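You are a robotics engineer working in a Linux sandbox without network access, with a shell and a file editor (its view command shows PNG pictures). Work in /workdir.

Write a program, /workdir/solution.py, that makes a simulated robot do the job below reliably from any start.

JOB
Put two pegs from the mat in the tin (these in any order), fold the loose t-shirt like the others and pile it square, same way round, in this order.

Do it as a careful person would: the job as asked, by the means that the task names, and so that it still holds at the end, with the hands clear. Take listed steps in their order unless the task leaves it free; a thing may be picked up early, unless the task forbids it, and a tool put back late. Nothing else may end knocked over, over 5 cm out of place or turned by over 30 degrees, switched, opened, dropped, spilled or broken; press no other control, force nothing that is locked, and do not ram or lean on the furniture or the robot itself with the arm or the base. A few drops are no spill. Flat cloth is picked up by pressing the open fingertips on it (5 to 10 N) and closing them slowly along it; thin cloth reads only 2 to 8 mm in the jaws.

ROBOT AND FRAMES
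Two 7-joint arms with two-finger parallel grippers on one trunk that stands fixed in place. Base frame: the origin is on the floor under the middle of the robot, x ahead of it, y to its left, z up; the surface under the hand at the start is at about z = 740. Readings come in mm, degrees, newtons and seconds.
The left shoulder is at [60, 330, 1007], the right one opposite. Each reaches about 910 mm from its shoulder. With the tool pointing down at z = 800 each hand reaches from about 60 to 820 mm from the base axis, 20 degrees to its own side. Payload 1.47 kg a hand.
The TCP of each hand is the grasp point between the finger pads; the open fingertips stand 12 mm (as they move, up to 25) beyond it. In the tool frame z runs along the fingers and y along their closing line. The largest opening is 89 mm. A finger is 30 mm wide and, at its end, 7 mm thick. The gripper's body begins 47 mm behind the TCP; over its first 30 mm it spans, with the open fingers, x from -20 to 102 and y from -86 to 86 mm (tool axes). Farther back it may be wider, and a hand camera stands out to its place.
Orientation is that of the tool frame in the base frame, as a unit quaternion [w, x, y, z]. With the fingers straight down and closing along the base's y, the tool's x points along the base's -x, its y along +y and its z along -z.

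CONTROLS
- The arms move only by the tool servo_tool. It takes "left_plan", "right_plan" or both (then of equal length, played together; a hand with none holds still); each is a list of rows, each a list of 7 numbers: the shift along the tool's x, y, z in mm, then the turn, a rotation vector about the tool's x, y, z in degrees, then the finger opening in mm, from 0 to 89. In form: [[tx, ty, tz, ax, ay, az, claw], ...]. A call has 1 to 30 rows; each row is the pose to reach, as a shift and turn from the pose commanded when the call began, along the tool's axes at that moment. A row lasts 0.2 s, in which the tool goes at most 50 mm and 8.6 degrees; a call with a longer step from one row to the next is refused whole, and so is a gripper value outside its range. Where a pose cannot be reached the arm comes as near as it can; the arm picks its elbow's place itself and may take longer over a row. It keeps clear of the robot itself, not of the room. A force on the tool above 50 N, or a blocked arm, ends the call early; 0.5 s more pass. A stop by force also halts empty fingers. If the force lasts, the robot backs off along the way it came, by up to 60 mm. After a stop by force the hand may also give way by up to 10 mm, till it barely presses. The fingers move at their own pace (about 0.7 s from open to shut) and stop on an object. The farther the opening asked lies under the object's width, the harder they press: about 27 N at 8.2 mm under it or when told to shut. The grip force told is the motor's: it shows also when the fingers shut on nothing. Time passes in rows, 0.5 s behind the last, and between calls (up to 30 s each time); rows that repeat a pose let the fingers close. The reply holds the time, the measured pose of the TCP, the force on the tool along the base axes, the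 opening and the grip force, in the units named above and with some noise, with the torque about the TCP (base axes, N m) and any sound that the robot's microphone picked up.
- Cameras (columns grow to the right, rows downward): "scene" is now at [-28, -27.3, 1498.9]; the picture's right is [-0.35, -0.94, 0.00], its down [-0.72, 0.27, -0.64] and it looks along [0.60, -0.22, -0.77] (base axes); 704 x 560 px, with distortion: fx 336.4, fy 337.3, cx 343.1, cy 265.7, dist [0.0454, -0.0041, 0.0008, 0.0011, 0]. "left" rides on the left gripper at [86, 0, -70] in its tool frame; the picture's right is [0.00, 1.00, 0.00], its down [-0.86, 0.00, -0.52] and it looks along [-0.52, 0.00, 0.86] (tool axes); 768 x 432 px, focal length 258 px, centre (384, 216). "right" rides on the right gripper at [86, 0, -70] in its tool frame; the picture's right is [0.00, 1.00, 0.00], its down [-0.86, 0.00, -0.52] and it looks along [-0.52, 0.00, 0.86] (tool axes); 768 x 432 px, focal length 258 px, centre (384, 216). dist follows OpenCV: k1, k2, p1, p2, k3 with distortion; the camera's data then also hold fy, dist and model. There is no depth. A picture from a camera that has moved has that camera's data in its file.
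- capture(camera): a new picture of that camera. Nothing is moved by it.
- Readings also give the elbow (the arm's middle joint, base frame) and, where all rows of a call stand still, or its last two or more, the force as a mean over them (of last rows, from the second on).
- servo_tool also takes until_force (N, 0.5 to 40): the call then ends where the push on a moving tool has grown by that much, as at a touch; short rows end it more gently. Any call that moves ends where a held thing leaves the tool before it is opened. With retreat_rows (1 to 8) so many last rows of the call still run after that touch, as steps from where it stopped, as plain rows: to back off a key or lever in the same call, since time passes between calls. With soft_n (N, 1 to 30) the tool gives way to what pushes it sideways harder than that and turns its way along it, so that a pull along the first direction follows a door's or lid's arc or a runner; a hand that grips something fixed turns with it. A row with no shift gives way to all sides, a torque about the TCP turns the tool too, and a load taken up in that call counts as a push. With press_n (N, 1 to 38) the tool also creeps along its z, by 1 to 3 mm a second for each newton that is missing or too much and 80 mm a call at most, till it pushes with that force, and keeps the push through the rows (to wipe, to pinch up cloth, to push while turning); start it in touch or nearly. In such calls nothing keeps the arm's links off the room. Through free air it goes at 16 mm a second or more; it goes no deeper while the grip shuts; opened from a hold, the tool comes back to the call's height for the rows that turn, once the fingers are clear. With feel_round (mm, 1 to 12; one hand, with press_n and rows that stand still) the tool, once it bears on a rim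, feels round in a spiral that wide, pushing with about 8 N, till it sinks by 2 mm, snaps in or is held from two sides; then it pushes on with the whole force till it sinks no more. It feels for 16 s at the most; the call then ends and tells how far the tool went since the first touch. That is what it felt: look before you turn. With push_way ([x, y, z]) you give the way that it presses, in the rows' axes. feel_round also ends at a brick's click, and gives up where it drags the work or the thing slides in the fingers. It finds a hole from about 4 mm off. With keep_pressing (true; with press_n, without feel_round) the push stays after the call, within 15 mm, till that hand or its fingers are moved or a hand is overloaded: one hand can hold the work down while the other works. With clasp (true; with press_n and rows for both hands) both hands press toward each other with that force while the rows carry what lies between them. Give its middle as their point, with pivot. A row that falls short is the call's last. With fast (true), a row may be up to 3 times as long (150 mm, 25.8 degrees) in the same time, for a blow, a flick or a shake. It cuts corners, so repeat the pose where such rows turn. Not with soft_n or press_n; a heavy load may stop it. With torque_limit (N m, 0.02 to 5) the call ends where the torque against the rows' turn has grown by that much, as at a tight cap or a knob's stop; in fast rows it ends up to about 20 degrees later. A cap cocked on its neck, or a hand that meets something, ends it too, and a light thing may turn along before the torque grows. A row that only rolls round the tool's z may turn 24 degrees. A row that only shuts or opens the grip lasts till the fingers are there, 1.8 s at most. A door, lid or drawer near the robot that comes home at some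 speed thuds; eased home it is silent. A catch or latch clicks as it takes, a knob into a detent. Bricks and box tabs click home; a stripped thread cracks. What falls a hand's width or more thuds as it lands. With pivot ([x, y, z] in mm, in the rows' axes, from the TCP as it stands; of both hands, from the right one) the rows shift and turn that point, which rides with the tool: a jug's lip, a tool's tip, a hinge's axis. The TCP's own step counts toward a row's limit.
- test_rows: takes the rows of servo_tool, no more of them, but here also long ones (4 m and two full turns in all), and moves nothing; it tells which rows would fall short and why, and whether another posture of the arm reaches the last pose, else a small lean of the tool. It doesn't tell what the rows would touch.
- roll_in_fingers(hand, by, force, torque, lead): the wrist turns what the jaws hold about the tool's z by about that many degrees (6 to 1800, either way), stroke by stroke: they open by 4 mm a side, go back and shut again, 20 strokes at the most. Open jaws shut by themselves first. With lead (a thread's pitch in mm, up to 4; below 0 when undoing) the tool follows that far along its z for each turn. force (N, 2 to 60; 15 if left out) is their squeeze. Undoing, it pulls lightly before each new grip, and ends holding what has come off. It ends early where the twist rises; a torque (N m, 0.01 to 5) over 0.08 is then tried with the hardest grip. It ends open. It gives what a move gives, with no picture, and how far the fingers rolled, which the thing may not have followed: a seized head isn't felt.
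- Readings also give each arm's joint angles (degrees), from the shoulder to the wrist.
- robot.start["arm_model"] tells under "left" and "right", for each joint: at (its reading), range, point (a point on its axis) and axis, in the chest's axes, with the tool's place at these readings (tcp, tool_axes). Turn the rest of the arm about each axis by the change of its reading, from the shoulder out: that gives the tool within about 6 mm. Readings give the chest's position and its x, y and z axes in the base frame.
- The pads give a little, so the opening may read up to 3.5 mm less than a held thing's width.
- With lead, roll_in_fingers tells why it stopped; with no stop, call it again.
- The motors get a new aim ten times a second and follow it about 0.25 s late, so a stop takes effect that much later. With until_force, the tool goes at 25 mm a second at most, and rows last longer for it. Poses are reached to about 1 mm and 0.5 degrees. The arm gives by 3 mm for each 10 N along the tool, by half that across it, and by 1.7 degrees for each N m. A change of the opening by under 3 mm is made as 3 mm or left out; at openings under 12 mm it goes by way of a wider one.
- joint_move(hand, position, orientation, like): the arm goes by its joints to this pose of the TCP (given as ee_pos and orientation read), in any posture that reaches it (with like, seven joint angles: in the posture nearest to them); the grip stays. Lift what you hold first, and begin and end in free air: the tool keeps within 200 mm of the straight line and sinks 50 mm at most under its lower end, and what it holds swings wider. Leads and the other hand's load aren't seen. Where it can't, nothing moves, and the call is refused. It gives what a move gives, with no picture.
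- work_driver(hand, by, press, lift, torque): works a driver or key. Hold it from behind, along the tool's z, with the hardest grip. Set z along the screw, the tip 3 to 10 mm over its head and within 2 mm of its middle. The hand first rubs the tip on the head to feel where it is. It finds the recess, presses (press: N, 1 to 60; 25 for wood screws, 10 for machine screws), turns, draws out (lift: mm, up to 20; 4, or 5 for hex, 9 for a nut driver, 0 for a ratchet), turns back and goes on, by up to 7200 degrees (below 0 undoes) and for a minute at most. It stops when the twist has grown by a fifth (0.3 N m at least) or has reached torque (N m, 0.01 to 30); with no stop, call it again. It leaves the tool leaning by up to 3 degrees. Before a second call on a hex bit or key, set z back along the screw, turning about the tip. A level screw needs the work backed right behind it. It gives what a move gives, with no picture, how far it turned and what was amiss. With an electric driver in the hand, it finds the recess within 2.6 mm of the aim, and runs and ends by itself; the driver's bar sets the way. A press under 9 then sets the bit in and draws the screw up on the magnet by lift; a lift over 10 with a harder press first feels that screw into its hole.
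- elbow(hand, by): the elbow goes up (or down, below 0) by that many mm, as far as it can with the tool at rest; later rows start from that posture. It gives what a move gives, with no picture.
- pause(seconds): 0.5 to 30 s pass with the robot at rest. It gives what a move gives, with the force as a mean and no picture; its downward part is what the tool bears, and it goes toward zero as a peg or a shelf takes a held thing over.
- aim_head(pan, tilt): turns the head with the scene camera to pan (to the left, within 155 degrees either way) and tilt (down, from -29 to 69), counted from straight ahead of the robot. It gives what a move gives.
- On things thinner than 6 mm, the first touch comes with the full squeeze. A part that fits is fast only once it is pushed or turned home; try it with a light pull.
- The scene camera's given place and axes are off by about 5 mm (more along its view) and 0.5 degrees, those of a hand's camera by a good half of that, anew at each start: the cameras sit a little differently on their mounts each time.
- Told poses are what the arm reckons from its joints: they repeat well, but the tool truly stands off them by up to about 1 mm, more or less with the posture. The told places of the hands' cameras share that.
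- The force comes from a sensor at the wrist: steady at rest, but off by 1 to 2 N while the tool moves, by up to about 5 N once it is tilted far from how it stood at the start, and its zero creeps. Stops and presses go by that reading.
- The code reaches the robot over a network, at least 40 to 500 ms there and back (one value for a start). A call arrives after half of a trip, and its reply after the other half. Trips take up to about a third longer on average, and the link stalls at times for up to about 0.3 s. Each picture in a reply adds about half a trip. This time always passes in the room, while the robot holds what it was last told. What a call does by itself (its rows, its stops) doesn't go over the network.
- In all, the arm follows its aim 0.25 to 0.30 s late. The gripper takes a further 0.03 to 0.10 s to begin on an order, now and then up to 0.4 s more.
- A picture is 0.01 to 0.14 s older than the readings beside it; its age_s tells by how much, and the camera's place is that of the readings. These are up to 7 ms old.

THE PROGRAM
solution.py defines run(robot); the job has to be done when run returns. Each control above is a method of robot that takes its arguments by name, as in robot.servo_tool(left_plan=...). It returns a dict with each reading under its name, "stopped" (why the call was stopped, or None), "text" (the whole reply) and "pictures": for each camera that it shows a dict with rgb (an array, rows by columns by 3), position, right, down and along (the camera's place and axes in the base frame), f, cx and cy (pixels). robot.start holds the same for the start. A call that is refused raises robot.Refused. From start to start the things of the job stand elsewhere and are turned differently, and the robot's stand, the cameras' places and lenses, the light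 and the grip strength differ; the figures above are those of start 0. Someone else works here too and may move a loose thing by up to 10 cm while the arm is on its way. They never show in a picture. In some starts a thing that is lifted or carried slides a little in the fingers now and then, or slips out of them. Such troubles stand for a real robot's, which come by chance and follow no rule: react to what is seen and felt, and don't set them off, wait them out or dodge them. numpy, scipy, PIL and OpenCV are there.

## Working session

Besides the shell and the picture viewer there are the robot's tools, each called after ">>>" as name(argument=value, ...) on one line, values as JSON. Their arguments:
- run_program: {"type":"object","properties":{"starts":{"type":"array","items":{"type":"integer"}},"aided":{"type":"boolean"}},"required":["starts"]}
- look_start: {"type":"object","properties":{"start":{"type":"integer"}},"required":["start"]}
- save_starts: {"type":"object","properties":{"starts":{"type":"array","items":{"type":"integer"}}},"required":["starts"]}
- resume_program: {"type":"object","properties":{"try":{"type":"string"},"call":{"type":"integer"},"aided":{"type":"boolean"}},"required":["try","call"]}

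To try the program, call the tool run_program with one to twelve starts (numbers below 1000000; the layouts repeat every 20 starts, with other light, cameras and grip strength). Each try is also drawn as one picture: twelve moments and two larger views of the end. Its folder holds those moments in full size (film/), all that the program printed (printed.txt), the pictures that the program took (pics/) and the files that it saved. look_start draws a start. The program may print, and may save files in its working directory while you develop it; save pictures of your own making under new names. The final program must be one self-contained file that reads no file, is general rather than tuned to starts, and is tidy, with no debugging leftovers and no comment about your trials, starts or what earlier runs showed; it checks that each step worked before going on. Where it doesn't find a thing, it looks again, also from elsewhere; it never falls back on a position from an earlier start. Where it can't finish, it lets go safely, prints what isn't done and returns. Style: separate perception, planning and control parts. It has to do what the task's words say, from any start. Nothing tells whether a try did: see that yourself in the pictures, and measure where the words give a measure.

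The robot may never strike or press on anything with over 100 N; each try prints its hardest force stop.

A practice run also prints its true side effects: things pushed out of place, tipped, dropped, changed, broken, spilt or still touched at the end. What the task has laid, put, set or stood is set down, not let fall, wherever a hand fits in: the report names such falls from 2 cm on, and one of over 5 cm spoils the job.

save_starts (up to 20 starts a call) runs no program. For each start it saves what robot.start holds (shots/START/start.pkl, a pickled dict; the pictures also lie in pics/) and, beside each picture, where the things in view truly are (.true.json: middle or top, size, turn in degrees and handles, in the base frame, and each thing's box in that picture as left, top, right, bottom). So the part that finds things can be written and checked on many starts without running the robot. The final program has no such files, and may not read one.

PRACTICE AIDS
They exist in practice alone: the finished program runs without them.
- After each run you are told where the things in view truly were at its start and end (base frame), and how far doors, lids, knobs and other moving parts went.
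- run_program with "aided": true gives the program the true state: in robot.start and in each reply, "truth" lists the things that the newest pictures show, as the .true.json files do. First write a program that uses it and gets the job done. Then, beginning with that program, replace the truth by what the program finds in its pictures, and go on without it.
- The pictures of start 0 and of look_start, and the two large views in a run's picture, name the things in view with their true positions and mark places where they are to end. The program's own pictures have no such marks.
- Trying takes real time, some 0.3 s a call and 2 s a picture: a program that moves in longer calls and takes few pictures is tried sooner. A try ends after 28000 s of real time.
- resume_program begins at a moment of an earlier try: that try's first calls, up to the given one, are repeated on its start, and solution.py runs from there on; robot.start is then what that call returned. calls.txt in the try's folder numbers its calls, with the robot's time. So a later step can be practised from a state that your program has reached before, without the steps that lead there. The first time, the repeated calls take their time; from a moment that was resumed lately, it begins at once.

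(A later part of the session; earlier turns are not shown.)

```bash
cd /workdir; cat parts/2_*.py
```

```text
# ---------------------------------------------------------------- perception

GRID_X, GRID_Y, CELL = 1000.0, 300.0, 2.0
GRID_SHAPE = (430, 700)
WOOD = np.array([165.0, 133.0, 94.0])

Pile = namedtuple("Pile", "frame width depth top")
Pattern = namedtuple("Pattern", "edge inside")
Fit = namedtuple("Fit", "frame error")


def to_world(cells):
    cells = np.asarray(cells, float)
    return np.stack([GRID_X - cells[..., 1] * CELL, GRID_Y - cells[..., 0] * CELL], -1)


def to_cells(points):
    points = np.asarray(points, float)
    return np.stack([(GRID_Y - points[..., 1]) / CELL, (GRID_X - points[..., 0]) / CELL], -1)


GRID = to_world(np.stack(np.meshgrid(np.arange(GRID_SHAPE[1]), np.arange(GRID_SHAPE[0])), -1))
ON_TABLE = (GRID[..., 0] > TABLE_NEAR + 4) & (GRID[..., 1] > TABLE_RIGHT + 6) & (GRID[..., 1] < TABLE_LEFT - 6)


def project(picture, points):
    """Pixels at which a hand camera shows these points."""
    d = np.asarray(points, float) - picture["position"]
    depth = np.maximum(d @ np.asarray(picture["along"]), 1e-3)
    x, y = d @ np.asarray(picture["right"]) / depth, d @ np.asarray(picture["down"]) / depth
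    if "dist" in picture:
        k1, k2, p1, p2, k3 = picture["dist"]
        r2 = np.minimum(x * x + y * y, 4.0)
        k = 1 + k1 * r2 + k2 * r2 ** 2 + k3 * r2 ** 3
        x, y = x * k + 2 * p1 * x * y + p2 * (r2 + 2 * x * x), y * k + p1 * (r2 + 2 * y * y) + 2 * p2 * x * y
    return np.stack([x * picture["f"] + picture["cx"], y * picture.get("fy", picture["f"]) + picture["cy"]], -1)


class View:
    """A picture as seen from straight above, true to scale at the height z, its colours balanced on the table's wood."""

    def __init__(self, picture, z):
        self.z, self.eye = z, np.asarray(picture["position"], float)
        pixels = project(picture, np.dstack([GRID, np.full(GRID_SHAPE, z)])).clip(-1e4, 1e4).astype(np.float32)
        self.rgb = cv2.remap(np.ascontiguousarray(picture["rgb"]), pixels, None, cv2.INTER_LINEAR)
        colours = cv2.GaussianBlur(self.rgb, (0, 0), 0.7).astype(np.float32)
        r, g, b = np.moveaxis(colours, -1, 0)
        wood = ON_TABLE & (r > 1.08 * g) & (r < 1.6 * g) & (g > 1.15 * b) & (b > 0.38 * r) & (r > 50)
        if wood.sum() > 2000:
            colours *= WOOD / np.median(colours[wood], 0)
        self.r, self.g, self.b = np.moveaxis(colours, -1, 0)

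    def green(self):
        core = (self.g > 1.16 * self.r + 2) & (self.g > 1.02 * self.b)
        return grown(core, 4) & (self.g > self.r)

    def blue(self):
        return (self.b > 1.2 * self.r + 8) & (self.b > 1.1 * self.g)

    def yellow(self):
        return (self.b < 0.47 * self.g) & (self.g > 0.62 * self.r) & (self.r > self.g) & (self.r > 70)

    def orange(self):
        return (self.r > 1.38 * self.g) & (self.r > 2.25 * self.b) & (self.r > 70)

    def light_green(self):
        return (self.g > 132) & (self.g > 1.02 * self.r) & (self.b < 0.71 * self.g)

    def pale(self):
        return (self.b > 0.74 * self.r) & (self.r > 0.9 * self.g) & (self.r > 100)

    def shown_at(self, points):
        """Where points at other heights appear in this view."""
        d = np.asarray(points, float) - self.eye
        return self.eye[:2] + d[..., :2] * (self.z - self.eye[2]) / d[..., 2:]


def disc(radius):
    size = 2 * int(round(radius / CELL)) + 1
    return cv2.getStructuringElement(cv2.MORPH_ELLIPSE, (size, size))


def grown(mask, radius):
    return cv2.dilate(mask.astype(np.uint8), disc(radius)) > 0


def shrunk(mask, radius):
    return cv2.erode(mask.astype(np.uint8), disc(radius)) > 0


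def opened(mask, radius):
    return grown(shrunk(mask, radius), radius)


def blobs(mask, least_area):
    """The connected parts of a mask, largest first."""
    labels, _ = ndimage.label(mask)
    areas = np.bincount(labels.ravel())[1:] * CELL ** 2
    return [labels == i + 1 for i in np.argsort(-areas) if areas[i] >= least_area]


def hull_mask(points):
    mask = np.zeros(GRID_SHAPE, np.uint8)
    cv2.fillConvexPoly(mask, cv2.convexHull(np.round(to_cells(points)).astype(np.int32)), 1)
    return mask > 0


def outline(mask):
    contours, _ = cv2.findContours(mask.astype(np.uint8), cv2.RETR_EXTERNAL, cv2.CHAIN_APPROX_NONE)
    return to_world(max(contours, key=len)[:, 0])


def sample(image, points):
    cells = to_cells(points)
    return ndimage.map_coordinates(image, [cells[..., 1], cells[..., 0]], order=1, mode="nearest")


def signed_distance(mask):
    """Distance to the mask's edge, below zero inside it."""
    inside, outside = (cv2.distanceTransform(m.astype(np.uint8), cv2.DIST_L2, 5) for m in (mask, ~mask))
    return np.where(mask, 0.5 - inside, outside - 0.5) * CELL


def find_tin(picture):
    view = View(picture, TABLE_Z + TIN_RIM)
    for blob in blobs(opened(view.yellow(), 2), 3500):
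        box = bounding_box(GRID[blob], 0.0)
        if 100 < box.width < 150 and 100 < box.depth < 150:
            return box
    return None


def peg_among(points):
    """Which of the points lie in the peg-sized window that holds the most of them and cuts through the fewest."""
    windows = []
    for angle in range(0, 180, 5):
        local = Frame((0, 0), angle).local(points)
        beyond = (np.abs(local[None] - local[::3, None]) - PEG_SIZE / 2).max(-1)
        scores = 3 * (beyond < 3).sum(1) - 2 * (beyond < 9).sum(1)
        windows.append((scores.max(), beyond[scores.argmax()] < 3))
    return max(windows, key=lambda window: window[0])[1]


def find_pegs(picture):
    """Takes one peg after the other out of what is blue, so that pegs that touch are told apart."""
    blue = View(picture, TABLE_Z + PEG_TOP).blue() & ON_TABLE
    pegs = []
    for blob in blobs(grown(blue, 4), 700):
        points = GRID[blob & blue]
        while 400 < len(points) * CELL ** 2 < 8000:
            peg = bounding_box(points[peg_among(points)])
            pegs.append(peg)
            points = points[gap_to(peg, points) > 3]
    return [peg for peg in pegs if peg.depth > 45]


def cloth_blobs(view, pile=None):
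    """Outlines of green cloth with their prints filled in, leaving out the pile if it is given."""
    mask = view.green()
    if pile is not None:
        corners = box_corners(pile, 12.0)
        mask &= ~hull_mask(view.shown_at([at(c, z) for c in corners for z in (TABLE_Z + BOARD_TOP, pile.top)]))
    return [ndimage.binary_fill_holes(blob) for blob in blobs(opened(mask, 2), 2500)]


def find_motif(view, mask):
    """Middle of what shows of the orange and light green motif on the shirt's chest."""
    found = blobs(grown(view.orange() | view.light_green(), 4) & mask, 500)
    return GRID[found[0]].mean(0) if found else None


def find_chest(view, mask):
    """The shirt's frame as its motif gives it, if both the root and the leaves of the carrot show."""
    root, leaves = (GRID[colour & shrunk(mask, 4)] for colour in (view.orange(), view.light_green()))
    if len(root) * CELL ** 2 < 300 or len(leaves) * CELL ** 2 < 150:
        return None
    root, leaves = np.median(root, 0), np.median(leaves, 0)
    return Frame(leaves - LEAVES_V * unit(root - leaves), heading(root - leaves)) if 25 < length(root - leaves) < 60 else None


def find_folded(picture, z):
    """The folded shirt that lies on the pale board: its box, headed to the collar, and its motif."""
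    view = View(picture, z)
    for mask in cloth_blobs(view):
        motif = find_motif(view, mask)
        lettering = view.pale() & shrunk(mask, 4)
        on_board = (view.pale() & ON_TABLE)[grown(mask, 16) & ~grown(mask, 8)].mean() > 0.3
        if on_board and motif is not None and lettering.any():
            return bulk_box(GRID[mask], heading(motif - np.median(GRID[lettering], 0))), at(motif, z)
    return None


def find_board(picture, near):
    """The pale board under the pile, headed like the frame `near`, which has to be roughly on it."""
    view = View(picture, TABLE_Z + BOARD_TOP)
    cloth = ndimage.binary_fill_holes(opened(view.green(), 2))
    around = (np.linalg.norm(GRID - near.origin, axis=2) < 330) & ON_TABLE & ~cloth
    margins = [blob for blob in blobs(opened(view.pale() & around, 2), 500) if (blob & grown(cloth, 14)).any()]
    box = bounding_box(GRID[np.any(margins, 0)], near.angle) if margins else None
    return box if box and 200 < box.width < 300 and 260 < box.depth < 360 else None


def crossing(eyes, points):
    """The point nearest to the lines of sight from the eyes through the points."""
    normals = [np.eye(3) - np.outer(unit(p - e), unit(p - e)) for e, p in zip(eyes, points)]
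    return np.linalg.solve(sum(normals), sum(n @ e for n, e in zip(normals, eyes)))


def tip_at(mask, point, radius=40.0):
    """A point of the outline with the direction that leads into the cloth."""
    cloth = GRID[mask]
    return point, unit(cloth[np.linalg.norm(cloth - point, axis=1) < radius].mean(0) - point)


def sharp_tips(mask):
    """Corners that stick out of the cloth's outline, sharpest first."""
    edge = outline(mask)
    fill = sum(sample(cv2.filter2D(mask.astype(np.float32), -1, disc(r) / disc(r).sum()), edge) for r in (20, 40))
    tips = []
    for point in edge[np.argsort(fill)]:
        if len(tips) < 6 and all(length(point - tip) > 50 for tip in tips):
            tips.append(point)
    return [tip_at(mask, tip) for tip in tips]


def poking_end(view, mask):
    """The shaded flap that pokes out farthest from under a heap: likely a free end of the cloth."""
    shade = np.clip(1 - view.g / np.median(view.g[mask]), 0, None) * shrunk(mask, 2)
    bare = 1 - cv2.GaussianBlur(mask.astype(np.float32), (0, 0), 12 / CELL)
    score = cv2.GaussianBlur(shade * bare ** 5, (0, 0), 12 / CELL)
    return GRID[np.unravel_index(score.argmax(), GRID_SHAPE)]


def farthest_tip(mask, origin):
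    edge = outline(mask)
    return tip_at(mask, edge[np.argmax(np.linalg.norm(edge - origin, axis=1))])


def outermost(mask, outward):
    edge = outline(mask)
    reach = edge @ unit(outward)
    return edge[reach > reach.max() - 3].mean(0)


def find_hem(mask):
    """The shirt's frame if the far end of the cloth is straight and square and as wide as its hem."""
    left, right = outermost(mask, (1, 1)), outermost(mask, (1, -1))
    end, half = Frame((left + right) / 2, heading(left - right) - 90), length(left - right) / 2
    u, v = end.local(outline(mask)).T
    edge, flanks = v[(np.abs(u) < half - 25) & (v > -100)], np.abs(u[(v < -30) & (v > -90)])
    if 140 < half < 190 and abs(end.angle) < 14 and edge.size and flanks.size:
        if -20 < edge.min() and edge.max() < 32 and 140 < flanks.min() and flanks.max() < 196:
            return Frame(end.world((0, np.median(edge) - HEM_END[1])), end.angle)
    return None


def both_halves(points):
    points = np.asarray(points, float)
    return np.vstack([points * [-1, 1], points])


def along_edge(corners, count):
    return np.vstack([np.linspace(a, b, count) for a, b in zip(corners, corners[1:])])


def flank_pattern(side):
    """A sleeve and the side seam below it."""
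    edge = np.vstack([along_edge([(205, 80), SLEEVE_TIP, SLEEVE_FOOT, ARMPIT], 5), along_edge([(177, 220), (175, 390)], 12)])
    return Pattern(edge * (side, 1), np.array([(200, 150), (150, 120), (140, 260), (155, 340)]) * (side, 1))


TOP_EDGE = along_edge(SHIRT_HALF[1:4], 3)
TRUNK = both_halves([(60, v) for v in (80, 180, 280, 380)])
BODY = Pattern(both_halves(np.vstack([TOP_EDGE, along_edge([NECK, SHIRT_HALF[4]], 8), along_edge([(176, 235), (175, 420)], 12)])), TRUNK)
STRIP = Pattern(both_halves(np.vstack([TOP_EDGE, along_edge([NECK, (90, 16)], 3), along_edge([(108, 60), (108, 430)], 14)])), TRUNK)


def misfit(distance, pattern, poses):
    """Mean gap between a pattern and the cloth's outline; a pose is the place of the pattern's middle and its angle."""
    turn = np.radians(poses[:, 2:])

    def gaps(points):
        u, v = (points - pattern.edge.mean(0)).T
        x, y = poses[:, :1] + v * np.cos(turn) - u * np.sin(turn), poses[:, 1:2] + v * np.sin(turn) + u * np.cos(turn)
        return sample(distance, np.stack([x, y], -1))

    return np.minimum(np.abs(gaps(pattern.edge)), 12).mean(1) + np.clip(gaps(pattern.inside), 0, 20).mean(1)


def fit_pattern(mask, pattern, frames):
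    """The shirt's frame, near one of those given, in which the pattern fits the outline best, and the misfit."""
    distance, middle = signed_distance(mask), pattern.edge.mean(0)
    guesses = np.array([[*frame.world(middle), frame.angle] for frame in frames])
    steps = np.stack(np.meshgrid(*[np.arange(-2, 3)] * 3), -1).reshape(-1, 3) * [1, 1, 0.3]
    fits = []
    for pose in guesses[np.argsort(misfit(distance, pattern, guesses))[:8]]:
        for size in (4, 4, 2, 1, 0.5):
            poses = pose + steps * size
            errors = misfit(distance, pattern, poses)
            pose = poses[np.argmin(errors)]
        fits.append((errors.min(), tuple(pose)))
    error, (x, y, angle) = min(fits)
    return Fit(Frame(Frame((x, y), angle).world(-middle), wrap(angle)), error)


def find_body(mask, hem):
    """The frame of a shirt that lies at full length, fitted to its shoulders and sides since its hem may be turned under."""
    guesses = [Frame(hem.world((u, v)), hem.angle + turn) for u in (-20, 0, 20) for v in (-10, 10, 30, 50) for turn in (-4, 0, 4)]
    frame, error = fit_pattern(mask, BODY, guesses)
    return frame if error < 5.5 and hem_length(mask, frame) > 435 else None


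def hem_length(mask, frame):
    """How far the far end of the cloth lies from the top of the collar."""
    u, v = frame.local(outline(mask)).T
    end = v[(np.abs(u) < 85) & (v > 300)]
    return float(np.median(end)) if end.size else 0.0


def find_flank(mask, side):
    """Tries the armpit and a point of the side seam on all pairs of points of the outline that are as far apart."""
    edge = outline(mask)[::2]
    pairs = np.argwhere(np.abs(np.linalg.norm(edge[None] - edge[:, None], axis=2) - 176) < 2.5)
    seams = [Frame(edge[a], heading(edge[b] - edge[a])) for a, b in pairs]
    frames = [Frame(seam.world(-ARMPIT * (side, 1)), seam.angle) for seam in seams]
    return fit_pattern(mask, flank_pattern(side), frames) if frames else Fit(None, math.inf)


def is_face_up(view, mask, frame):
    motif = find_motif(view, mask)
    return motif is not None and length(frame.local(motif) - (0, PRINT_V)) < 50


def overhang(mask, box):
    """How far the cloth reaches beyond a box: to the left, far side, right and near side."""
    local = box.frame.local(outline(mask))
    half = np.array([box.width, box.depth]) / 2
    return np.r_[local.max(0) - half, -local.min(0) - half]


def pack_fault(view, mask, pack, pile):
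    """What is wrong with the folded shirt, if anything."""
    if abs(pack.width - pile.width) > 26 or abs(pack.depth - pile.depth) > 30:
        return "it measures %.0f by %.0f mm" % (pack.width, pack.depth)
    if overhang(mask, pack).max() > 17:
        return "something sticks out of it"
    leaves = pack.frame.local(GRID[view.light_green() & shrunk(mask, 10)])
    if len(leaves) * CELL ** 2 < 150 or abs(np.median(leaves[:, 0])) > 25:
        return "its collar does not show in the middle"
    return None


def pile_fault(view, mask, pile):
    """What is wrong with the shirt on top of the pile, if anything."""
    if overhang(mask, pile).max() > 28:
        return "it hangs over the pile's edge"
    chest = find_chest(view, mask)
    if chest is None or abs(wrap(chest.angle - pile.frame.angle - 180)) > 20:
        return "it is not the same way round"
    return None
```

```bash
cd /workdir; cat parts/3_*.py parts/4_*.py
```

```text
# ------------------------------------------------------------------ planning

TOOL_DOWN = np.diag([1.0, -1.0, -1.0])
WRIST_NEAREST, WRIST_REACH = 180.0, 622.0
FOLD_HALF, FOLDED_LENGTH = 102.0, 478.0
PACK_X, BOARD_X = 648.0, 465.0

Grip = namedtuple("Grip", "spot inward opening lean", defaults=[None])


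def lean_matrix(lean):
    return Rotation.from_rotvec([lean[1], -lean[0], 0.0], degrees=True).as_matrix()


def finger_axis(lean):
    return lean_matrix(lean) @ [0.0, 0.0, -1.0]


def tool_matrix(yaw, lean):
    """The tool's axes when it is turned by `yaw` and its fingers then lean along the vector `lean`."""
    return lean_matrix(lean) @ Rotation.from_euler("z", yaw, degrees=True).as_matrix() @ TOOL_DOWN


def tip_length(opening):
    """How far the fingertips stand beyond the TCP."""
    return 25.0 - 13.0 * ((opening + 10.0) ** 2 - 100.0) / 9701.0


def wrist_distance(hand, point, lean):
    along = finger_axis(lean)
    d = point - 247.0 * along - SHOULDER[hand]
    axial = d @ along
    return math.hypot(length(d - axial * along) - 76.0, axial)


def reach_lean(hand, point, wish=(0.0, 0.0), beyond=0.0):
    """The lean nearest to the wish with which the TCP, or a point so far beyond it, gets to the point."""
    out = unit((point - SHOULDER[hand])[:2])

    def distance(lean):
        return wrist_distance(hand, point - beyond * finger_axis(lean), lean)

    if distance(wish) < WRIST_NEAREST:
        out = -out
    leans = [wish + angle * out for angle in range(0, 91, 3)]
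    for lean in leans:
        if WRIST_NEAREST <= distance(lean) <= WRIST_REACH:
            return lean
    return min(leans, key=distance)


def natural_yaw(hand, point):
    return heading(np.asarray(point[:2]) - SHOULDER[hand][:2])


def jaw_yaw(hand, point, closing, prefer=None):
    """A yaw within the wrist's range at which the jaws close along the heading `closing`."""
    middle = natural_yaw(hand, point)
    first = middle + wrap(closing + 90.0 - middle, 180.0)
    options = [yaw for yaw in (first - 180, first, first + 180) if abs(yaw - middle) < 135]
    return min(options, key=lambda yaw: abs(yaw - (middle if prefer is None else prefer)))


def pinch_posture(hand, grip):
    """Closing direction and lean that put both fingertips on the table at the grip; None if out of reach."""
    point = at(grip.spot, TABLE_Z + 25)
    if grip.lean is not None and wrist_distance(hand, point, grip.lean) <= WRIST_REACH:
        return grip.inward, grip.lean
    options = []
    for turn in range(-90, 90, 10):
        inward = way(heading(grip.inward) + turn)
        side = across(inward) * math.copysign(1, across(inward) @ (point - SHOULDER[hand])[:2])
        for angle in range(0, 52, 3):
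            if wrist_distance(hand, point, angle * side) <= WRIST_REACH:
                options.append((angle + 0.5 * abs(turn), turn, inward, angle * side))
                break
    return min(options, key=lambda option: option[:2])[2:] if options else None


def can_pinch(hand, grip, obstacles):
    """Whether the grip is on the table, in reach, and leaves the fingers clear of the boxes given."""
    posture = pinch_posture(hand, grip)
    if posture is None or grip.spot[0] < TABLE_NEAR + 5:
        return False
    closing, lean = posture
    tips = grip.spot + np.outer([-1, 1], closing) * (grip.opening / 2 + 4)
    knuckles = tips - unit(lean) * 50 * math.tan(math.radians(length(lean)))
    return all(gap_to(box, np.vstack([tips, knuckles])).min() > 18 for box in obstacles)


def peg_grip(peg, obstacles):
    """The place on a peg, in its own frame, at which the fingers stand freest, and how free that is."""
    finger = np.array([(side * u, v) for side in (1, -1) for u in (18, 26) for v in (-15, 0, 15)])

    def freedom(shift):
        return min([8.0] + [gap_to(box, peg.frame.world(finger + shift)).min() for box in obstacles]) - 0.1 * length(shift)

    shift = max((np.array([u, v]) for u in (0, -4, 4) for v in (0, -10, 10, -18, 18)), key=freedom)
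    return shift, freedom(shift)


def tip_grip(tip, inset, opening):
    """A grip that gathers a corner of the cloth from its sides."""
    point, inward = tip
    return Grip(point + inset * inward, across(inward), opening)


def corner_grip(mask, outward, inset, opening):
    """A grip that closes along the diagonal of the cloth's outermost corner in that direction."""
    return Grip(outermost(mask, outward) - inset * unit(outward), -unit(outward), opening)


def cuff_grips(mask, frame, side):
    """Grips along the end of a sleeve, from its tip to its foot."""
    edge = outline(mask & (GRID[..., 0] > TABLE_NEAR + 15))
    u, v = frame.local(edge).T
    tip = frame.local(edge[np.argmax(side * u - 2 * np.maximum(np.abs(v - 145) - 75, 0))])
    places = frame.world(tip + np.outer(np.linspace(0, 1, 4), (SLEEVE_FOOT - SLEEVE_TIP) * (side, 1)))
    return [tip_grip(tip_at(mask, nearest(edge, place)), 19, 34) for place in places]


def sleeve_grips(view, mask, obstacles):
    """Grips with which the shirt, laid toward the robot, comes to lie face down, and how far its hem then swings left.

    Where only the right hand can take hold, the other sleeve has to be found by letting the shirt hang.
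    """
    fits = {side: find_flank(mask, side) for side in (1, -1)}
    seen = min(fits, key=lambda side: fits[side].error)
    frame = fits[seen].frame if fits[seen].error < 4.0 else find_chest(view, mask)
    if frame is not None:
        cuffs = {side: cuff_grips(mask, frame, side) for side in (1, -1)}
        wearers_left = 1 if is_face_up(view, mask, frame) else -1
        out = [side for side in (wearers_left, -wearers_left) if side * frame.local(cuffs[side][0].spot)[0] > 135]
        for step, left in enumerate(cuffs[-wearers_left] if len(out) == 2 else []):
            right = cuffs[wearers_left][0]
            if left.spot[1] > right.spot[1] + 150 and can_pinch("left", left, obstacles):
                return {"right": right, "left": left}, 15.0 + 17.0 * step
        if out:
            return {"right": cuffs[out[0]][0]}, 0.0
    return {"right": cuff_grips(mask, fits[seen].frame, seen)[0]} if fits[seen].error < 7.5 else {}, 0.0


def hem_grips(mask, frame, obstacles):
    """A grip on each end of the hem, or None if one of them is hemmed in."""
    grips = {hand: corner_grip(mask, SIDE[hand] * frame.u + frame.v, 20, 28.0) for hand in HANDS}
    for hand in HANDS:
        options = [grips[hand]._replace(spot=grips[hand].spot - SIDE[hand] * shift * frame.u) for shift in (0, 12, 24)]
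        grips[hand] = next((grip for grip in options if can_pinch(hand, grip, obstacles)), None)
    return grips if all(grips.values()) else None


def free_up_to(tin):
    """The y at which the free middle of the table ends on the left."""
    return float(box_corners(tin)[:, 1].min()) if tin is not None else -150.0


def lay_line(tin, pile, room):
    """The y along which the shirt is laid: between tin and pile, near the left hand, but with that much room to the tin."""
    left = free_up_to(tin)
    return min(left - room, max((left + box_corners(pile)[:, 1].max()) / 2, -340.0))


def shoulder_grips(mask, frame, inset):
    """A grip on the edge of each shoulder, so near the collar that no cloth beyond the grips can flap over."""
    grips = {}
    for hand, side in SIDE.items():
        slope = unit(SHIRT_HALF[4] - NECK) * (side, 1)
        edge = nearest(outline(mask), frame.world(NECK * (side, 1) + 26 * slope))
        inward = unit(frame.world(side * across(slope)) - frame.origin)
        grips[hand] = Grip(edge + inset * inward, inward, 26.0, -12 * side * across(inward))
    return grips


def pack_grips(pack, mask):
    """A grip on each end of the folded shirt's fold."""
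    inward = {hand: unit(pack.frame.v - SIDE[hand] * pack.frame.u) for hand in HANDS}
    return {hand: tip_grip((outermost(mask, -inward[hand]), inward[hand]), 18, 44.0) for hand in HANDS}


def left_reach(y, z, lean):
    """The largest x at which the left hand's fingertips get to this y and z with that much lean."""
    for x in range(750, 500, -5):
        tips = np.array([x, y, z])
        outward = lean * way(natural_yaw("left", tips))
        if wrist_distance("left", tips - finger_axis(outward) * tip_length(0), outward) <= WRIST_REACH:
            break
    return float(x)


def side_crease(frame, side):
    return Frame(frame.world((side * FOLD_HALF, 0)), frame.angle)


def side_fold(mask, frame, side, stretch, obstacles):
    """How far that stretch of a side reaches out, and a grip where it reaches farthest."""
    u, v = frame.local(outline(mask)).T
    reach = np.where((v > stretch[0]) & (v < stretch[1]), side * u, 0)
    along = np.clip(np.median(v[reach > reach.max() - 3]), 40, v.max() - 16)
    grips = [Grip(frame.world((side * (reach.max() - inset), along)), -side * frame.u, 26.0) for inset in (16, 28, 40, 52)]
    return reach.max(), next((grip for grip in grips if can_pinch("right", grip, obstacles)), grips[0])


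def hem_corner_grip(mask, frame, side, obstacles):
    """A grip on the side seam just above the hem."""
    u, v = frame.local(outermost(mask, frame.v + side * frame.u))
    grips = [Grip(frame.world((u - side * inset, v - 20)), -side * frame.u, 26.0) for inset in (13, 25, 37)]
    return next((grip for grip in grips if can_pinch("right", grip, obstacles)), grips[0])


def board_route(start, end):
    """Frames through which the board's near edge is drawn.

    The board keeps off the far side of the table's middle, and it turns only while it travels sideways.
    """
    turn, travel = wrap(end.angle - start.angle), abs(end.origin[1] - start.origin[1])
    if travel < 6 * abs(turn):
        swung = Frame(start.world((-6 * turn, 0)), end.angle)
        return [swung] + board_route(swung, end)
    if travel < 200:
        return [end]
    inner, outer = sorted((start, end), key=lambda frame: -frame.origin[1])
    return [Frame(inner.origin - (4, 0.45 * travel), inner.angle + 0.35 * wrap(outer.angle - inner.angle)), end]


# ------------------------------------------------------------------- control

class Arms:
    """Moves the hands through poses given as place, yaw, lean and opening."""

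    def __init__(self, robot):
        self.robot = robot
        self.reply = robot.start
        self.claw = {hand: self.gap(hand) for hand in HANDS}

    def position(self, hand):
        return np.array(self.reply[hand + "_ee_pos"], float)

    def matrix(self, hand):
        w, x, y, z = self.reply[hand + "_orientation"]
        return Rotation.from_quat([x, y, z, w]).as_matrix()

    def fingertips(self, hand):
        return self.position(hand) + self.matrix(hand)[:, 2] * tip_length(self.gap(hand))

    def gap(self, hand):
        return self.reply[hand + "_finger_gap"]

    def span(self):
        return length(self.fingertips("left") - self.fingertips("right"))

    def holds(self, hand):
        return self.claw[hand] == 0 and self.gap(hand) > 1.0

    def state(self, hand):
        """x, y, z, yaw, lean along x, lean along y and opening."""
        m = self.matrix(hand)
        lean = unit(m[:2, 2]) * math.degrees(math.acos(np.clip(-m[2, 2], -1, 1)))
        yaw = heading((lean_matrix(lean).T @ m)[:, 0])
        rough = natural_yaw(hand, self.position(hand)) + SIDE[hand] * self.reply[hand + "_joint angles"][6]
        return np.r_[self.position(hand), rough + wrap(yaw - rough), lean, self.claw[hand]]

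    def yaw(self, hand):
        return self.state(hand)[3]

    def picture(self, camera):
        return self.robot.capture(camera=camera)["pictures"][camera]

    def move(self, *legs, **options):
        """Goes through legs, each a dict of the hands' goals and maybe its least number of "rows"."""
        hands = [hand for hand in HANDS if any(hand in leg for leg in legs)]
        scale = 3.0 if options.get("fast") else 1.0
        now = {hand: self.state(hand) for hand in hands}
        holding = [hand for hand in HANDS if self.holds(hand)]
        path = []
        for leg in legs:
            goal = {hand: self._goal(hand, now[hand], **leg.get(hand, {})) for hand in hands}
            count = leg.get("rows", 1)
            for change in (goal[hand] - now[hand] for hand in hands):
                turn = abs(change[3]) + length(change[4:6])
                count = max(count, math.ceil(length(change[:3]) / (49.0 * scale)), math.ceil(turn / (8.4 * scale)))
            path += [{hand: now[hand] + (goal[hand] - now[hand]) * (i + 1) / count for hand in hands} for i in range(count)]
            now = goal
        while path:
            part, path = path[:28], path[28:]
            plans = {hand + "_plan": self._rows(hand, [states[hand] for states in part]) for hand in hands}
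            self.reply = self.robot.servo_tool(**plans, **options)
            self.claw.update({hand: part[-1][hand][6] for hand in hands})
            stopped = self.reply["stopped"]
            if any(self.claw[hand] == 0 and not self.holds(hand) for hand in holding):
                raise Mishap("something slipped out of the fingers")
            if stopped and "left the tool" in stopped:
                reached = np.argmin([sum(length(states[hand][:3] - self.position(hand)) for hand in hands) for states in part])
                path = part[reached:] + path
            elif stopped and "until_force" in options:
                return
            elif stopped:
                raise Mishap(stopped)
            elif "out of reach" in self.reply["text"] and any(length(part[-1][hand][:3] - self.position(hand)) > 20 for hand in hands):
                raise Mishap("a pose was out of reach")

    @staticmethod
    def _goal(hand, state, tcp=None, tips=None, yaw=None, lean=None, wish=(0.0, 0.0), claw=None):
        """A place is that of the TCP or of the fingertips; with no lean given the hand keeps as near the wish as it can."""
        goal = state.copy()
        if yaw is not None:
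            goal[3] = yaw
        if claw is not None:
            goal[6] = claw
        if lean is not None:
            goal[4:6] = lean
        if tcp is not None or tips is not None:
            place, beyond = (np.asarray(tcp, float), 0.0) if tips is None else (tips, tip_length(goal[6]))
            if lean is None:
                goal[4:6] = reach_lean(hand, place, wish, beyond)
            goal[:3] = place - beyond * finger_axis(goal[4:6])
        return goal

    def _rows(self, hand, states):
        origin, axes = self.position(hand), self.matrix(hand)
        rows = []
        for s in states:
            turn = Rotation.from_matrix(axes.T @ tool_matrix(s[3], s[4:6])).as_rotvec(degrees=True)
            rows.append([float(v) for v in (*(axes.T @ (s[:3] - origin)), *turn, np.clip(s[6], 0, 89))])
        return rows

    def swing_to(self, hand, tcp, yaw, lean):
        """Goes by the joints into the posture with the elbow up and the wrist in mid range."""
        out = natural_yaw(hand, tcp)
        like = [-SIDE[hand] * out, 0, 0, 100, 0, 70, SIDE[hand] * (yaw - out)]
        x, y, z, w = Rotation.from_matrix(tool_matrix(yaw, lean)).as_quat()
        self.reply = self.robot.joint_move(hand=hand, position=[float(v) for v in tcp],
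                                           orientation=[float(v) for v in (w, x, y, z)], like=[float(v) for v in like])

    def untwist(self, hand):
        """Brings the elbow back up if it has wandered far to a side."""
        if abs(self.reply[hand + "_joint angles"][2]) > 38:
            state = self.state(hand)
            with contextlib.suppress(self.robot.Refused):
                self.swing_to(hand, state[:3], state[3], state[4:6])

    def shifted(self, hand, shift, **goal):
        """The goal that shifts a hand and keeps its lean."""
        return dict(tcp=self.position(hand) + shift, lean=self.state(hand)[4:6], **goal)

    def touch(self, hand, depth, force):
        """Lowers a hand by that much at most, till it meets something; returns the height of its fingertips."""
        self.move({hand: self.shifted(hand, (0, 0, -depth)), "rows": math.ceil(depth / 5)}, until_force=force)
        return self.fingertips(hand)[2]

    def press(self, hand, force, *legs):
        """Goes through the legs while the hand pushes straight down."""
        self.move(*legs, press_n=force, push_way=[float(v) for v in self.matrix(hand).T @ [0, 0, -1.0]])

    def pinch(self, grips, surface=TABLE_Z, prefer=None, anchored=True):
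        """Presses the open fingertips on the cloth and closes them; if anchored, the inner finger stays put."""
        over, down, slide = {}, {}, {}
        for hand, grip in grips.items():
            inward, lean = pinch_posture(hand, grip)
            tilt = math.radians(length(lean))
            tips = at(grip.spot + unit(lean) * min(8.0, length(lean)), surface + 8 + 15 * math.sin(tilt))
            yaw = jaw_yaw(hand, tips, heading(inward), (prefer or {}).get(hand))
            over[hand] = dict(tips=tips + [0, 0, 70], yaw=yaw, lean=lean, claw=grip.opening)
            down[hand] = dict(tips=tips, lean=lean)
            slide[hand] = at(inward, 0) * (grip.opening / 2 if anchored else 1.5)
        self.move(over, {"rows": 1}, fast=True)
        self.move(down, {"rows": 1})
        for hand, grip in grips.items():
            closing = [{hand: self.shifted(hand, slide[hand] * share, claw=claw)}
                       for share, claw in ((0.25, grip.opening * 0.75), (0.5, max(grip.opening * 0.5, 12)), (1.0, 0))]
            self.press(hand, 7, {"rows": 3}, *closing, {"rows": 1})
            if not self.holds(hand):
                raise Mishap("the %s hand caught no cloth" % hand)

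    def let_go(self, hands, opening=28.0):
        """Opens the fingers and draws them back and up."""
        def back(hand, along, up):
            return dict(tips=self.fingertips(hand) - along * self.matrix(hand)[:, 2] + (0, 0, up), wish=self.state(hand)[4:6])

        self.move({hand: dict(claw=opening) for hand in hands}, {hand: back(hand, 30, 0) for hand in hands},
                  {hand: back(hand, 50, 25) for hand in hands})
```

```bash
cd /workdir; sed -n 1,300p parts/5_*.py
```

```text
# ----------------------------------------------------------------------- job

LOOK_DOWN = (31.0, 0.0)
LIFT = 180.0
PATIENCE = 1000.0
OVERVIEW = dict(tcp=(380.0, -400.0, 1200.0), yaw=0.0, lean=LOOK_DOWN, claw=89.0)
PARKED = dict(tcp=(400.0, 90.0, 1000.0), yaw=-45.0, lean=(0.0, 0.0), claw=89.0)


def from_above(xy, height):
    """The goal at which a hand's camera looks straight down on a place from that height."""
    return dict(tcp=at(np.asarray(xy) - (38.0, 0.0), TABLE_Z + height - 104.0), yaw=0.0, lean=LOOK_DOWN, claw=89.0)


class Job:
    def __init__(self, robot):
        self.arms = Arms(robot)
        self.tin = None
        self.pile = None
        self.board = None
        self.home = None

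    def obstacles(self):
        return [box for box in (self.tin, self.pile) if box is not None]

    def pinch(self, grips, **options):
        for hand, grip in grips.items():
            if not can_pinch(hand, grip, self.obstacles()):
                raise Mishap("the %s hand cannot get at the cloth" % hand)
        self.arms.pinch(grips, **options)

    def get_ready(self):
        self.arms.swing_to("left", PARKED["tcp"], PARKED["yaw"], PARKED["lean"])
        self.arms.swing_to("right", OVERVIEW["tcp"], OVERVIEW["yaw"], OVERVIEW["lean"])

    def look_from(self, hand, goal, **others):
        goals = {hand: goal, **others}
        low = {h: self.arms.shifted(h, (0, 0, 880 - self.arms.position(h)[2])) for h in goals if self.arms.position(h)[2] < 840}
        self.arms.move(*([low] if low else []), goals, {"rows": 2}, fast=True)
        for h in goals:
            self.arms.untwist(h)
        return self.arms.picture(hand)

    # ---- pegs

    def sort_pegs(self, picture):
        """The pegs in the tin and those outside it."""
        inside, outside = [], []
        for peg in find_pegs(picture) if self.tin else []:
            (inside if np.abs(self.tin.frame.local(peg.frame.origin)).max() < 55 else outside).append(peg)
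        return inside, outside

    def put_pegs(self):
        stations = [((470, -30), 400), ((600, -150), 420), ((450, 100), 420), ((450, -200), 420)]
        station = 0
        for _ in range(14):
            try:
                picture = self.look_from("left", from_above(*stations[station % len(stations)]))
                self.tin = find_tin(picture) or self.tin
                inside, outside = self.sort_pegs(picture)
                if len(inside) >= 2:
                    return True
                if not outside:
                    station += 1
                    continue
                self.lay_peg(self.take_peg(outside), [self.tin.frame.local(peg.frame.origin) for peg in inside])
            except Mishap as mishap:
                print("Trying a peg again:", mishap)
                self.arms.move({"left": self.arms.shifted("left", (0, 0, 0), claw=40)},
                               {"left": self.arms.shifted("left", (0, 0, 60))})
        return False

    def take_peg(self, pegs):
        """Takes the freest of the pegs, after a close look; returns the way from the fingers to its middle."""
        arms = self.arms

        def grip_on(peg):
            return peg_grip(peg, [self.tin] + [other for other in pegs if other is not peg])

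        peg = max(pegs, key=lambda peg: grip_on(peg)[1] - peg.frame.origin[0] / 1000)
        for _ in range(5):
            yaw = jaw_yaw("left", peg.frame.origin, peg.frame.angle + 90)
            arms.move({"left": dict(tcp=at(peg.frame.origin, TABLE_Z + 105), yaw=yaw, claw=89)}, {"rows": 2}, fast=True)
            _, pegs = self.sort_pegs(arms.picture("left"))
            if not pegs:
                raise Mishap("the peg is not where it was")
            aim = peg.frame
            peg = min(pegs, key=lambda seen: length(seen.frame.origin - aim.origin))
            if length(peg.frame.origin - aim.origin) < 15 and abs(wrap(peg.frame.angle - aim.angle, 180)) < 15:
                break
        spot = peg.frame.world(grip_on(peg)[0])
        yaw = jaw_yaw("left", spot, peg.frame.angle + 90, arms.yaw("left"))
        arms.move({"left": dict(tips=at(spot, TABLE_Z + 60), yaw=yaw, claw=36), "rows": 3},
                  {"left": dict(tips=at(spot, TABLE_Z + 30)), "rows": 2})
        if arms.touch("left", 33, 4) > TABLE_Z + 15:
            raise Mishap("a finger came down on something")
        arms.move({"left": arms.shifted("left", (0, 0, 4))}, {"left": dict(claw=0)})
        if not 9 < arms.gap("left") < 26:
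            raise Mishap("the peg is not in the fingers")
        return (peg.frame.origin - spot) @ way(yaw)

    def lay_peg(self, ahead, taken):
        """Carries the peg low over the rim and sets it down beside those at the places `taken`."""
        arms = self.arms
        height = TABLE_Z + TIN_RIM + 12
        arms.move({"left": dict(tips=at(arms.position("left"), height)), "rows": 2})
        for _ in range(4):
            tin = self.tin.frame
            yaw = jaw_yaw("left", tin.origin, tin.angle, arms.yaw("left"))
            spots = [(0.0, 19.0), (0.0, -19.0)]
            spot = tin.world(max(spots, key=lambda s: min((length(np.subtract(s, t)) for t in taken), default=0))) - ahead * way(yaw)
            arms.move({"left": dict(tips=at(spot, height), yaw=yaw), "rows": 4}, {"rows": 1})
            self.tin = find_tin(arms.picture("left")) or self.tin
            if length(self.tin.frame.origin - tin.origin) < 12:
                break
        arms.touch("left", height - TABLE_Z - 4, 3)
        arms.move({"left": arms.shifted("left", (0, 0, 1), claw=32), "rows": 2}, {"rows": 1},
                  {"left": arms.shifted("left", (0, 0, 75))})

    # ---- pile and board

    def find_pile(self):
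        """Measures the pile from two sides, which also gives its height, and the board under it."""
        guess = TABLE_Z + 45
        for goal in (OVERVIEW, from_above((500, -650), 520), from_above((500, -150), 520)):
            first = self.look_from("right", goal, left=PARKED)
            self.tin = self.tin or find_tin(first)
            seen = find_folded(first, guess)
            if seen is None:
                continue
            second = self.look_from("right", from_above(seen[0].frame.origin - (40, 0), 460))
            close = find_folded(second, guess)
            self.board = close and find_board(second, close[0].frame)
            if self.board:
                top = crossing([np.asarray(p["position"]) for p in (first, second)], [seen[1], close[1]])[2]
                self.pile = Pile(*close[0], float(np.clip(top + 4, TABLE_Z + 45, TABLE_Z + 120)))
                self.home = self.board.frame
                return True
        return False

    def look_at_board(self, near):
        """Finds the board anew; the pile is taken to have gone with it."""
        for offset, height in (((-30, 0), 480), ((20, 60), 560), ((20, -60), 560)):
            picture = self.look_from("right", from_above(near.origin + offset, height), left=PARKED)
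            board = find_board(picture, near)
            if board is not None:
                old, new, pile = self.board.frame, board.frame, self.pile.frame
                self.pile = self.pile._replace(frame=Frame(new.world(old.local(pile.origin)), pile.angle + wrap(new.angle - old.angle)))
                self.board = board
                return picture
        raise Mishap("the board is not in sight")

    def slide_board(self, goal, turn):
        """Presses the open fingertips on the board's near margin and draws it to the goal.

        With the hand turned by 180 degrees its camera keeps clear of a higher pile.
        """
        arms = self.arms

        def near_edge(frame):
            return Frame(frame.world((-50, inset - self.board.depth / 2)), frame.angle)

        def on_margin(edge, z):
            return dict(tips=at(edge.origin, z), yaw=edge.angle - turn, lean=edge.v, claw=89)

        def miss():
            return length(self.board.frame.origin - goal.origin) + 2 * abs(wrap(self.board.frame.angle - goal.angle))

        inset, low = 6.0, TABLE_Z + BOARD_TOP + 3
        for attempt in range(7):
            if miss() < 18 + 4 * attempt:
                return
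            start = near_edge(self.board.frame)
            route = board_route(start, near_edge(goal))
            lag = np.sign(route[-1].origin[1] - ([start] + route)[-2].origin[1])
            route[-1] = Frame(route[-1].origin + (0, 8 * lag), route[-1].angle + 2.5 * lag)
            arms.move({"right": on_margin(start, self.pile.top + 80)}, {"rows": 1}, fast=True)
            arms.untwist("right")
            arms.move({"right": on_margin(start, self.pile.top + 14)}, {"rows": 1})
            if arms.touch("right", self.pile.top + 14 - low, 6) > low + 12:
                inset -= 4
            else:
                legs = [{"right": on_margin(b, low), "rows": 2 + int(length(b.origin - a.origin) / 28)}
                        for a, b in zip([start] + route, route)]
                with contextlib.suppress(Mishap):
                    arms.press("right", 23, {"rows": 3}, *legs, {"rows": 1})
                inset = min(inset + 2, 8.0)
            arms.move({"right": arms.shifted("right", at(-8 * goal.v, 100))})
            self.look_at_board(goal)
        if miss() > 45:
            raise Mishap("the board does not follow the hand")

    # ---- spreading

    def look_at_shirt(self, z=TABLE_Z + 4, first=OVERVIEW):
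        for goal in (first, from_above((550, -650), 560), from_above((550, -150), 560)):
            view = View(self.look_from("right", goal, left=PARKED), z)
            found = cloth_blobs(view, self.pile)
            if found:
                return view, found[0]
        raise Mishap("the shirt is not in sight")

    def spread(self):
        """Gets the shirt to lie flat and face down with its collar toward the robot; returns its frame and outline."""
        hem_lays, lowest, misses = 0, None, 0
        while self.has_time():
            try:
                view, mask = self.look_at_shirt()
                hem = find_hem(mask)
                body = hem and find_body(mask, hem)
                if body and not is_face_up(view, mask, body):
                    return body, mask
                grips = hem_grips(mask, hem, self.obstacles()) if hem and not body and hem_lays < 2 else None
                hem_lays = hem_lays + 1 if grips else 0
                if grips:
                    self.lay_by_hem(grips)
                    continue
                grips, swing = sleeve_grips(view, mask, self.obstacles()) if lowest is None else ({}, 0.0)
                if not grips or not can_pinch("right", grips["right"], self.obstacles()):
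                    grips, swing = {"right": self.any_end(view, mask, lowest, misses)}, 0.0
                    misses += 1
                self.pinch(grips, anchored=False)
                lowest = None if "left" in grips else self.take_lowest_corner()
                if lowest is None:
                    self.lay_stretched(swing, 290.0 if "left" in grips else 325.0)
            except Mishap as mishap:
                print("Spreading the shirt again:", mishap)
                lowest = None
                self.put_cloth_down()
        raise Mishap("the shirt would not lie flat")

    def any_end(self, view, mask, near, misses):
        """A grip on the corner nearest to the place given, else on a flap or, after misses, on the sharpest corners in turn."""
        if near is not None:
            grips = [tip_grip(tip_at(mask, nearest(outline(mask), near)), 14, 30)]
        else:
            flap = poking_end(view, mask)
            grips = [tip_grip((flap, unit(GRID[mask].mean(0) - flap)), 3, 25)] + [tip_grip(tip, 14, 30) for tip in sharp_tips(mask)]
        grips = [grip for grip in grips + [Grip(GRID[mask].mean(0), way(90), 40)] if can_pinch("right", grip, self.obstacles())]
        if not grips:
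            raise Mishap("no end of the shirt can be reached")
        return grips[0 if near is not None else misses % min(len(grips), 4)]

    def take_lowest_corner(self):
        """Lets the shirt hang from the right hand, lays its lowest corner on the table and takes that with the left.

        If the shirt hangs too short to be held by a corner, it is laid down instead and that lowest place is returned.
        """
        arms = self.arms
        arms.move({"right": dict(tips=arms.fingertips("right") + (0, 0, 140))},
                  {"right": dict(tcp=(420, -250, 1312), yaw=jaw_yaw("right", (420, -250), 0, arms.yaw("right")))})
        arms.move({"right": dict(tcp=(440, -250, 1280)), "rows": 2},
                  {"right": dict(tcp=(470, -540, 1005)), "left": dict(tcp=(430, -160, 960), yaw=-60, lean=25 * way(-60), claw=89)})
        found = [blob & (GRID[..., 1] > -470) for blob in cloth_blobs(View(arms.picture("left"), TABLE_Z + 4), self.pile)]
        held = arms.position("right")[:2]
        tip = farthest_tip(found[0], held) if found and found[0].any() else None
        if tip is not None and length(tip[0] - held) > 250:
            self.pinch({"left": tip_grip(tip, 17, 34)}, anchored=False)
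            return None
        arms.move({"right": dict(tips=np.array([470, -480, 900])), "left": PARKED}, {"right": dict(tips=np.array([400, -480, TABLE_Z + 50]))})
        arms.let_go(["right"])
        return np.array([470.0, -380.0]) if tip is None else tip[0]

    def abreast(self, x, line, z, span, rows=1):
        """The leg that brings the fingertips of both hands to either side of the line y, but never into the pile.

        Close to its shoulder the right hand points back, which keeps its elbow away from the left arm.
        """
        leg = {"rows": rows}
        for hand in HANDS:
            xy = np.array([x, line + SIDE[hand] * span / 2])
            leg[hand] = dict(tips=at(xy, z if gap_to(self.pile, xy) > 45 else max(z, self.pile.top + 20)))
        if z > 1000:
            leg["right"]["wish"] = np.array([-20.0, 10.0]) * np.clip((480 - x) / 240, 0, 1)
        return leg

    def lay_stretched(self, swing, end):
        """Draws the shirt taut between the hands and lays it toward the robot, down to x = end."""
        arms, to = self.arms, self.abreast
        span = min(arms.span(), 420.0)
        line = lay_line(self.tin, self.pile, 225) - swing
        arms.move({hand: dict(tips=at(arms.fingertips(hand), max(arms.fingertips(hand)[2], 920))) for hand in HANDS},
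                  to(480, line, 1190, span))
        arms.move(to(480, line, 1190, 580, 16), until_force=2)
        span = arms.span() - 15
        arms.move(to(480, line, 1190, span), to(705, line, 1170, span, 6), to(645, line, 1060, span, 4),
                  to(end + 65, line, 790, span), to(end, line, 758, span, 2))
        arms.let_go(HANDS)

    def lay_by_hem(self, grips):
        """Lifts the shirt by both ends of its hem, lowers it past the table's edge and draws it onto the table."""
        arms = self.arms
        self.pinch(grips)
        span = arms.span() + 4
        line = lay_line(self.tin, self.pile, 195)
        far = left_reach(line + span / 2, TABLE_Z + 28, 50)

        def to(x, z, rows=1):
            return self.abreast(x, line, z, span, rows)
```

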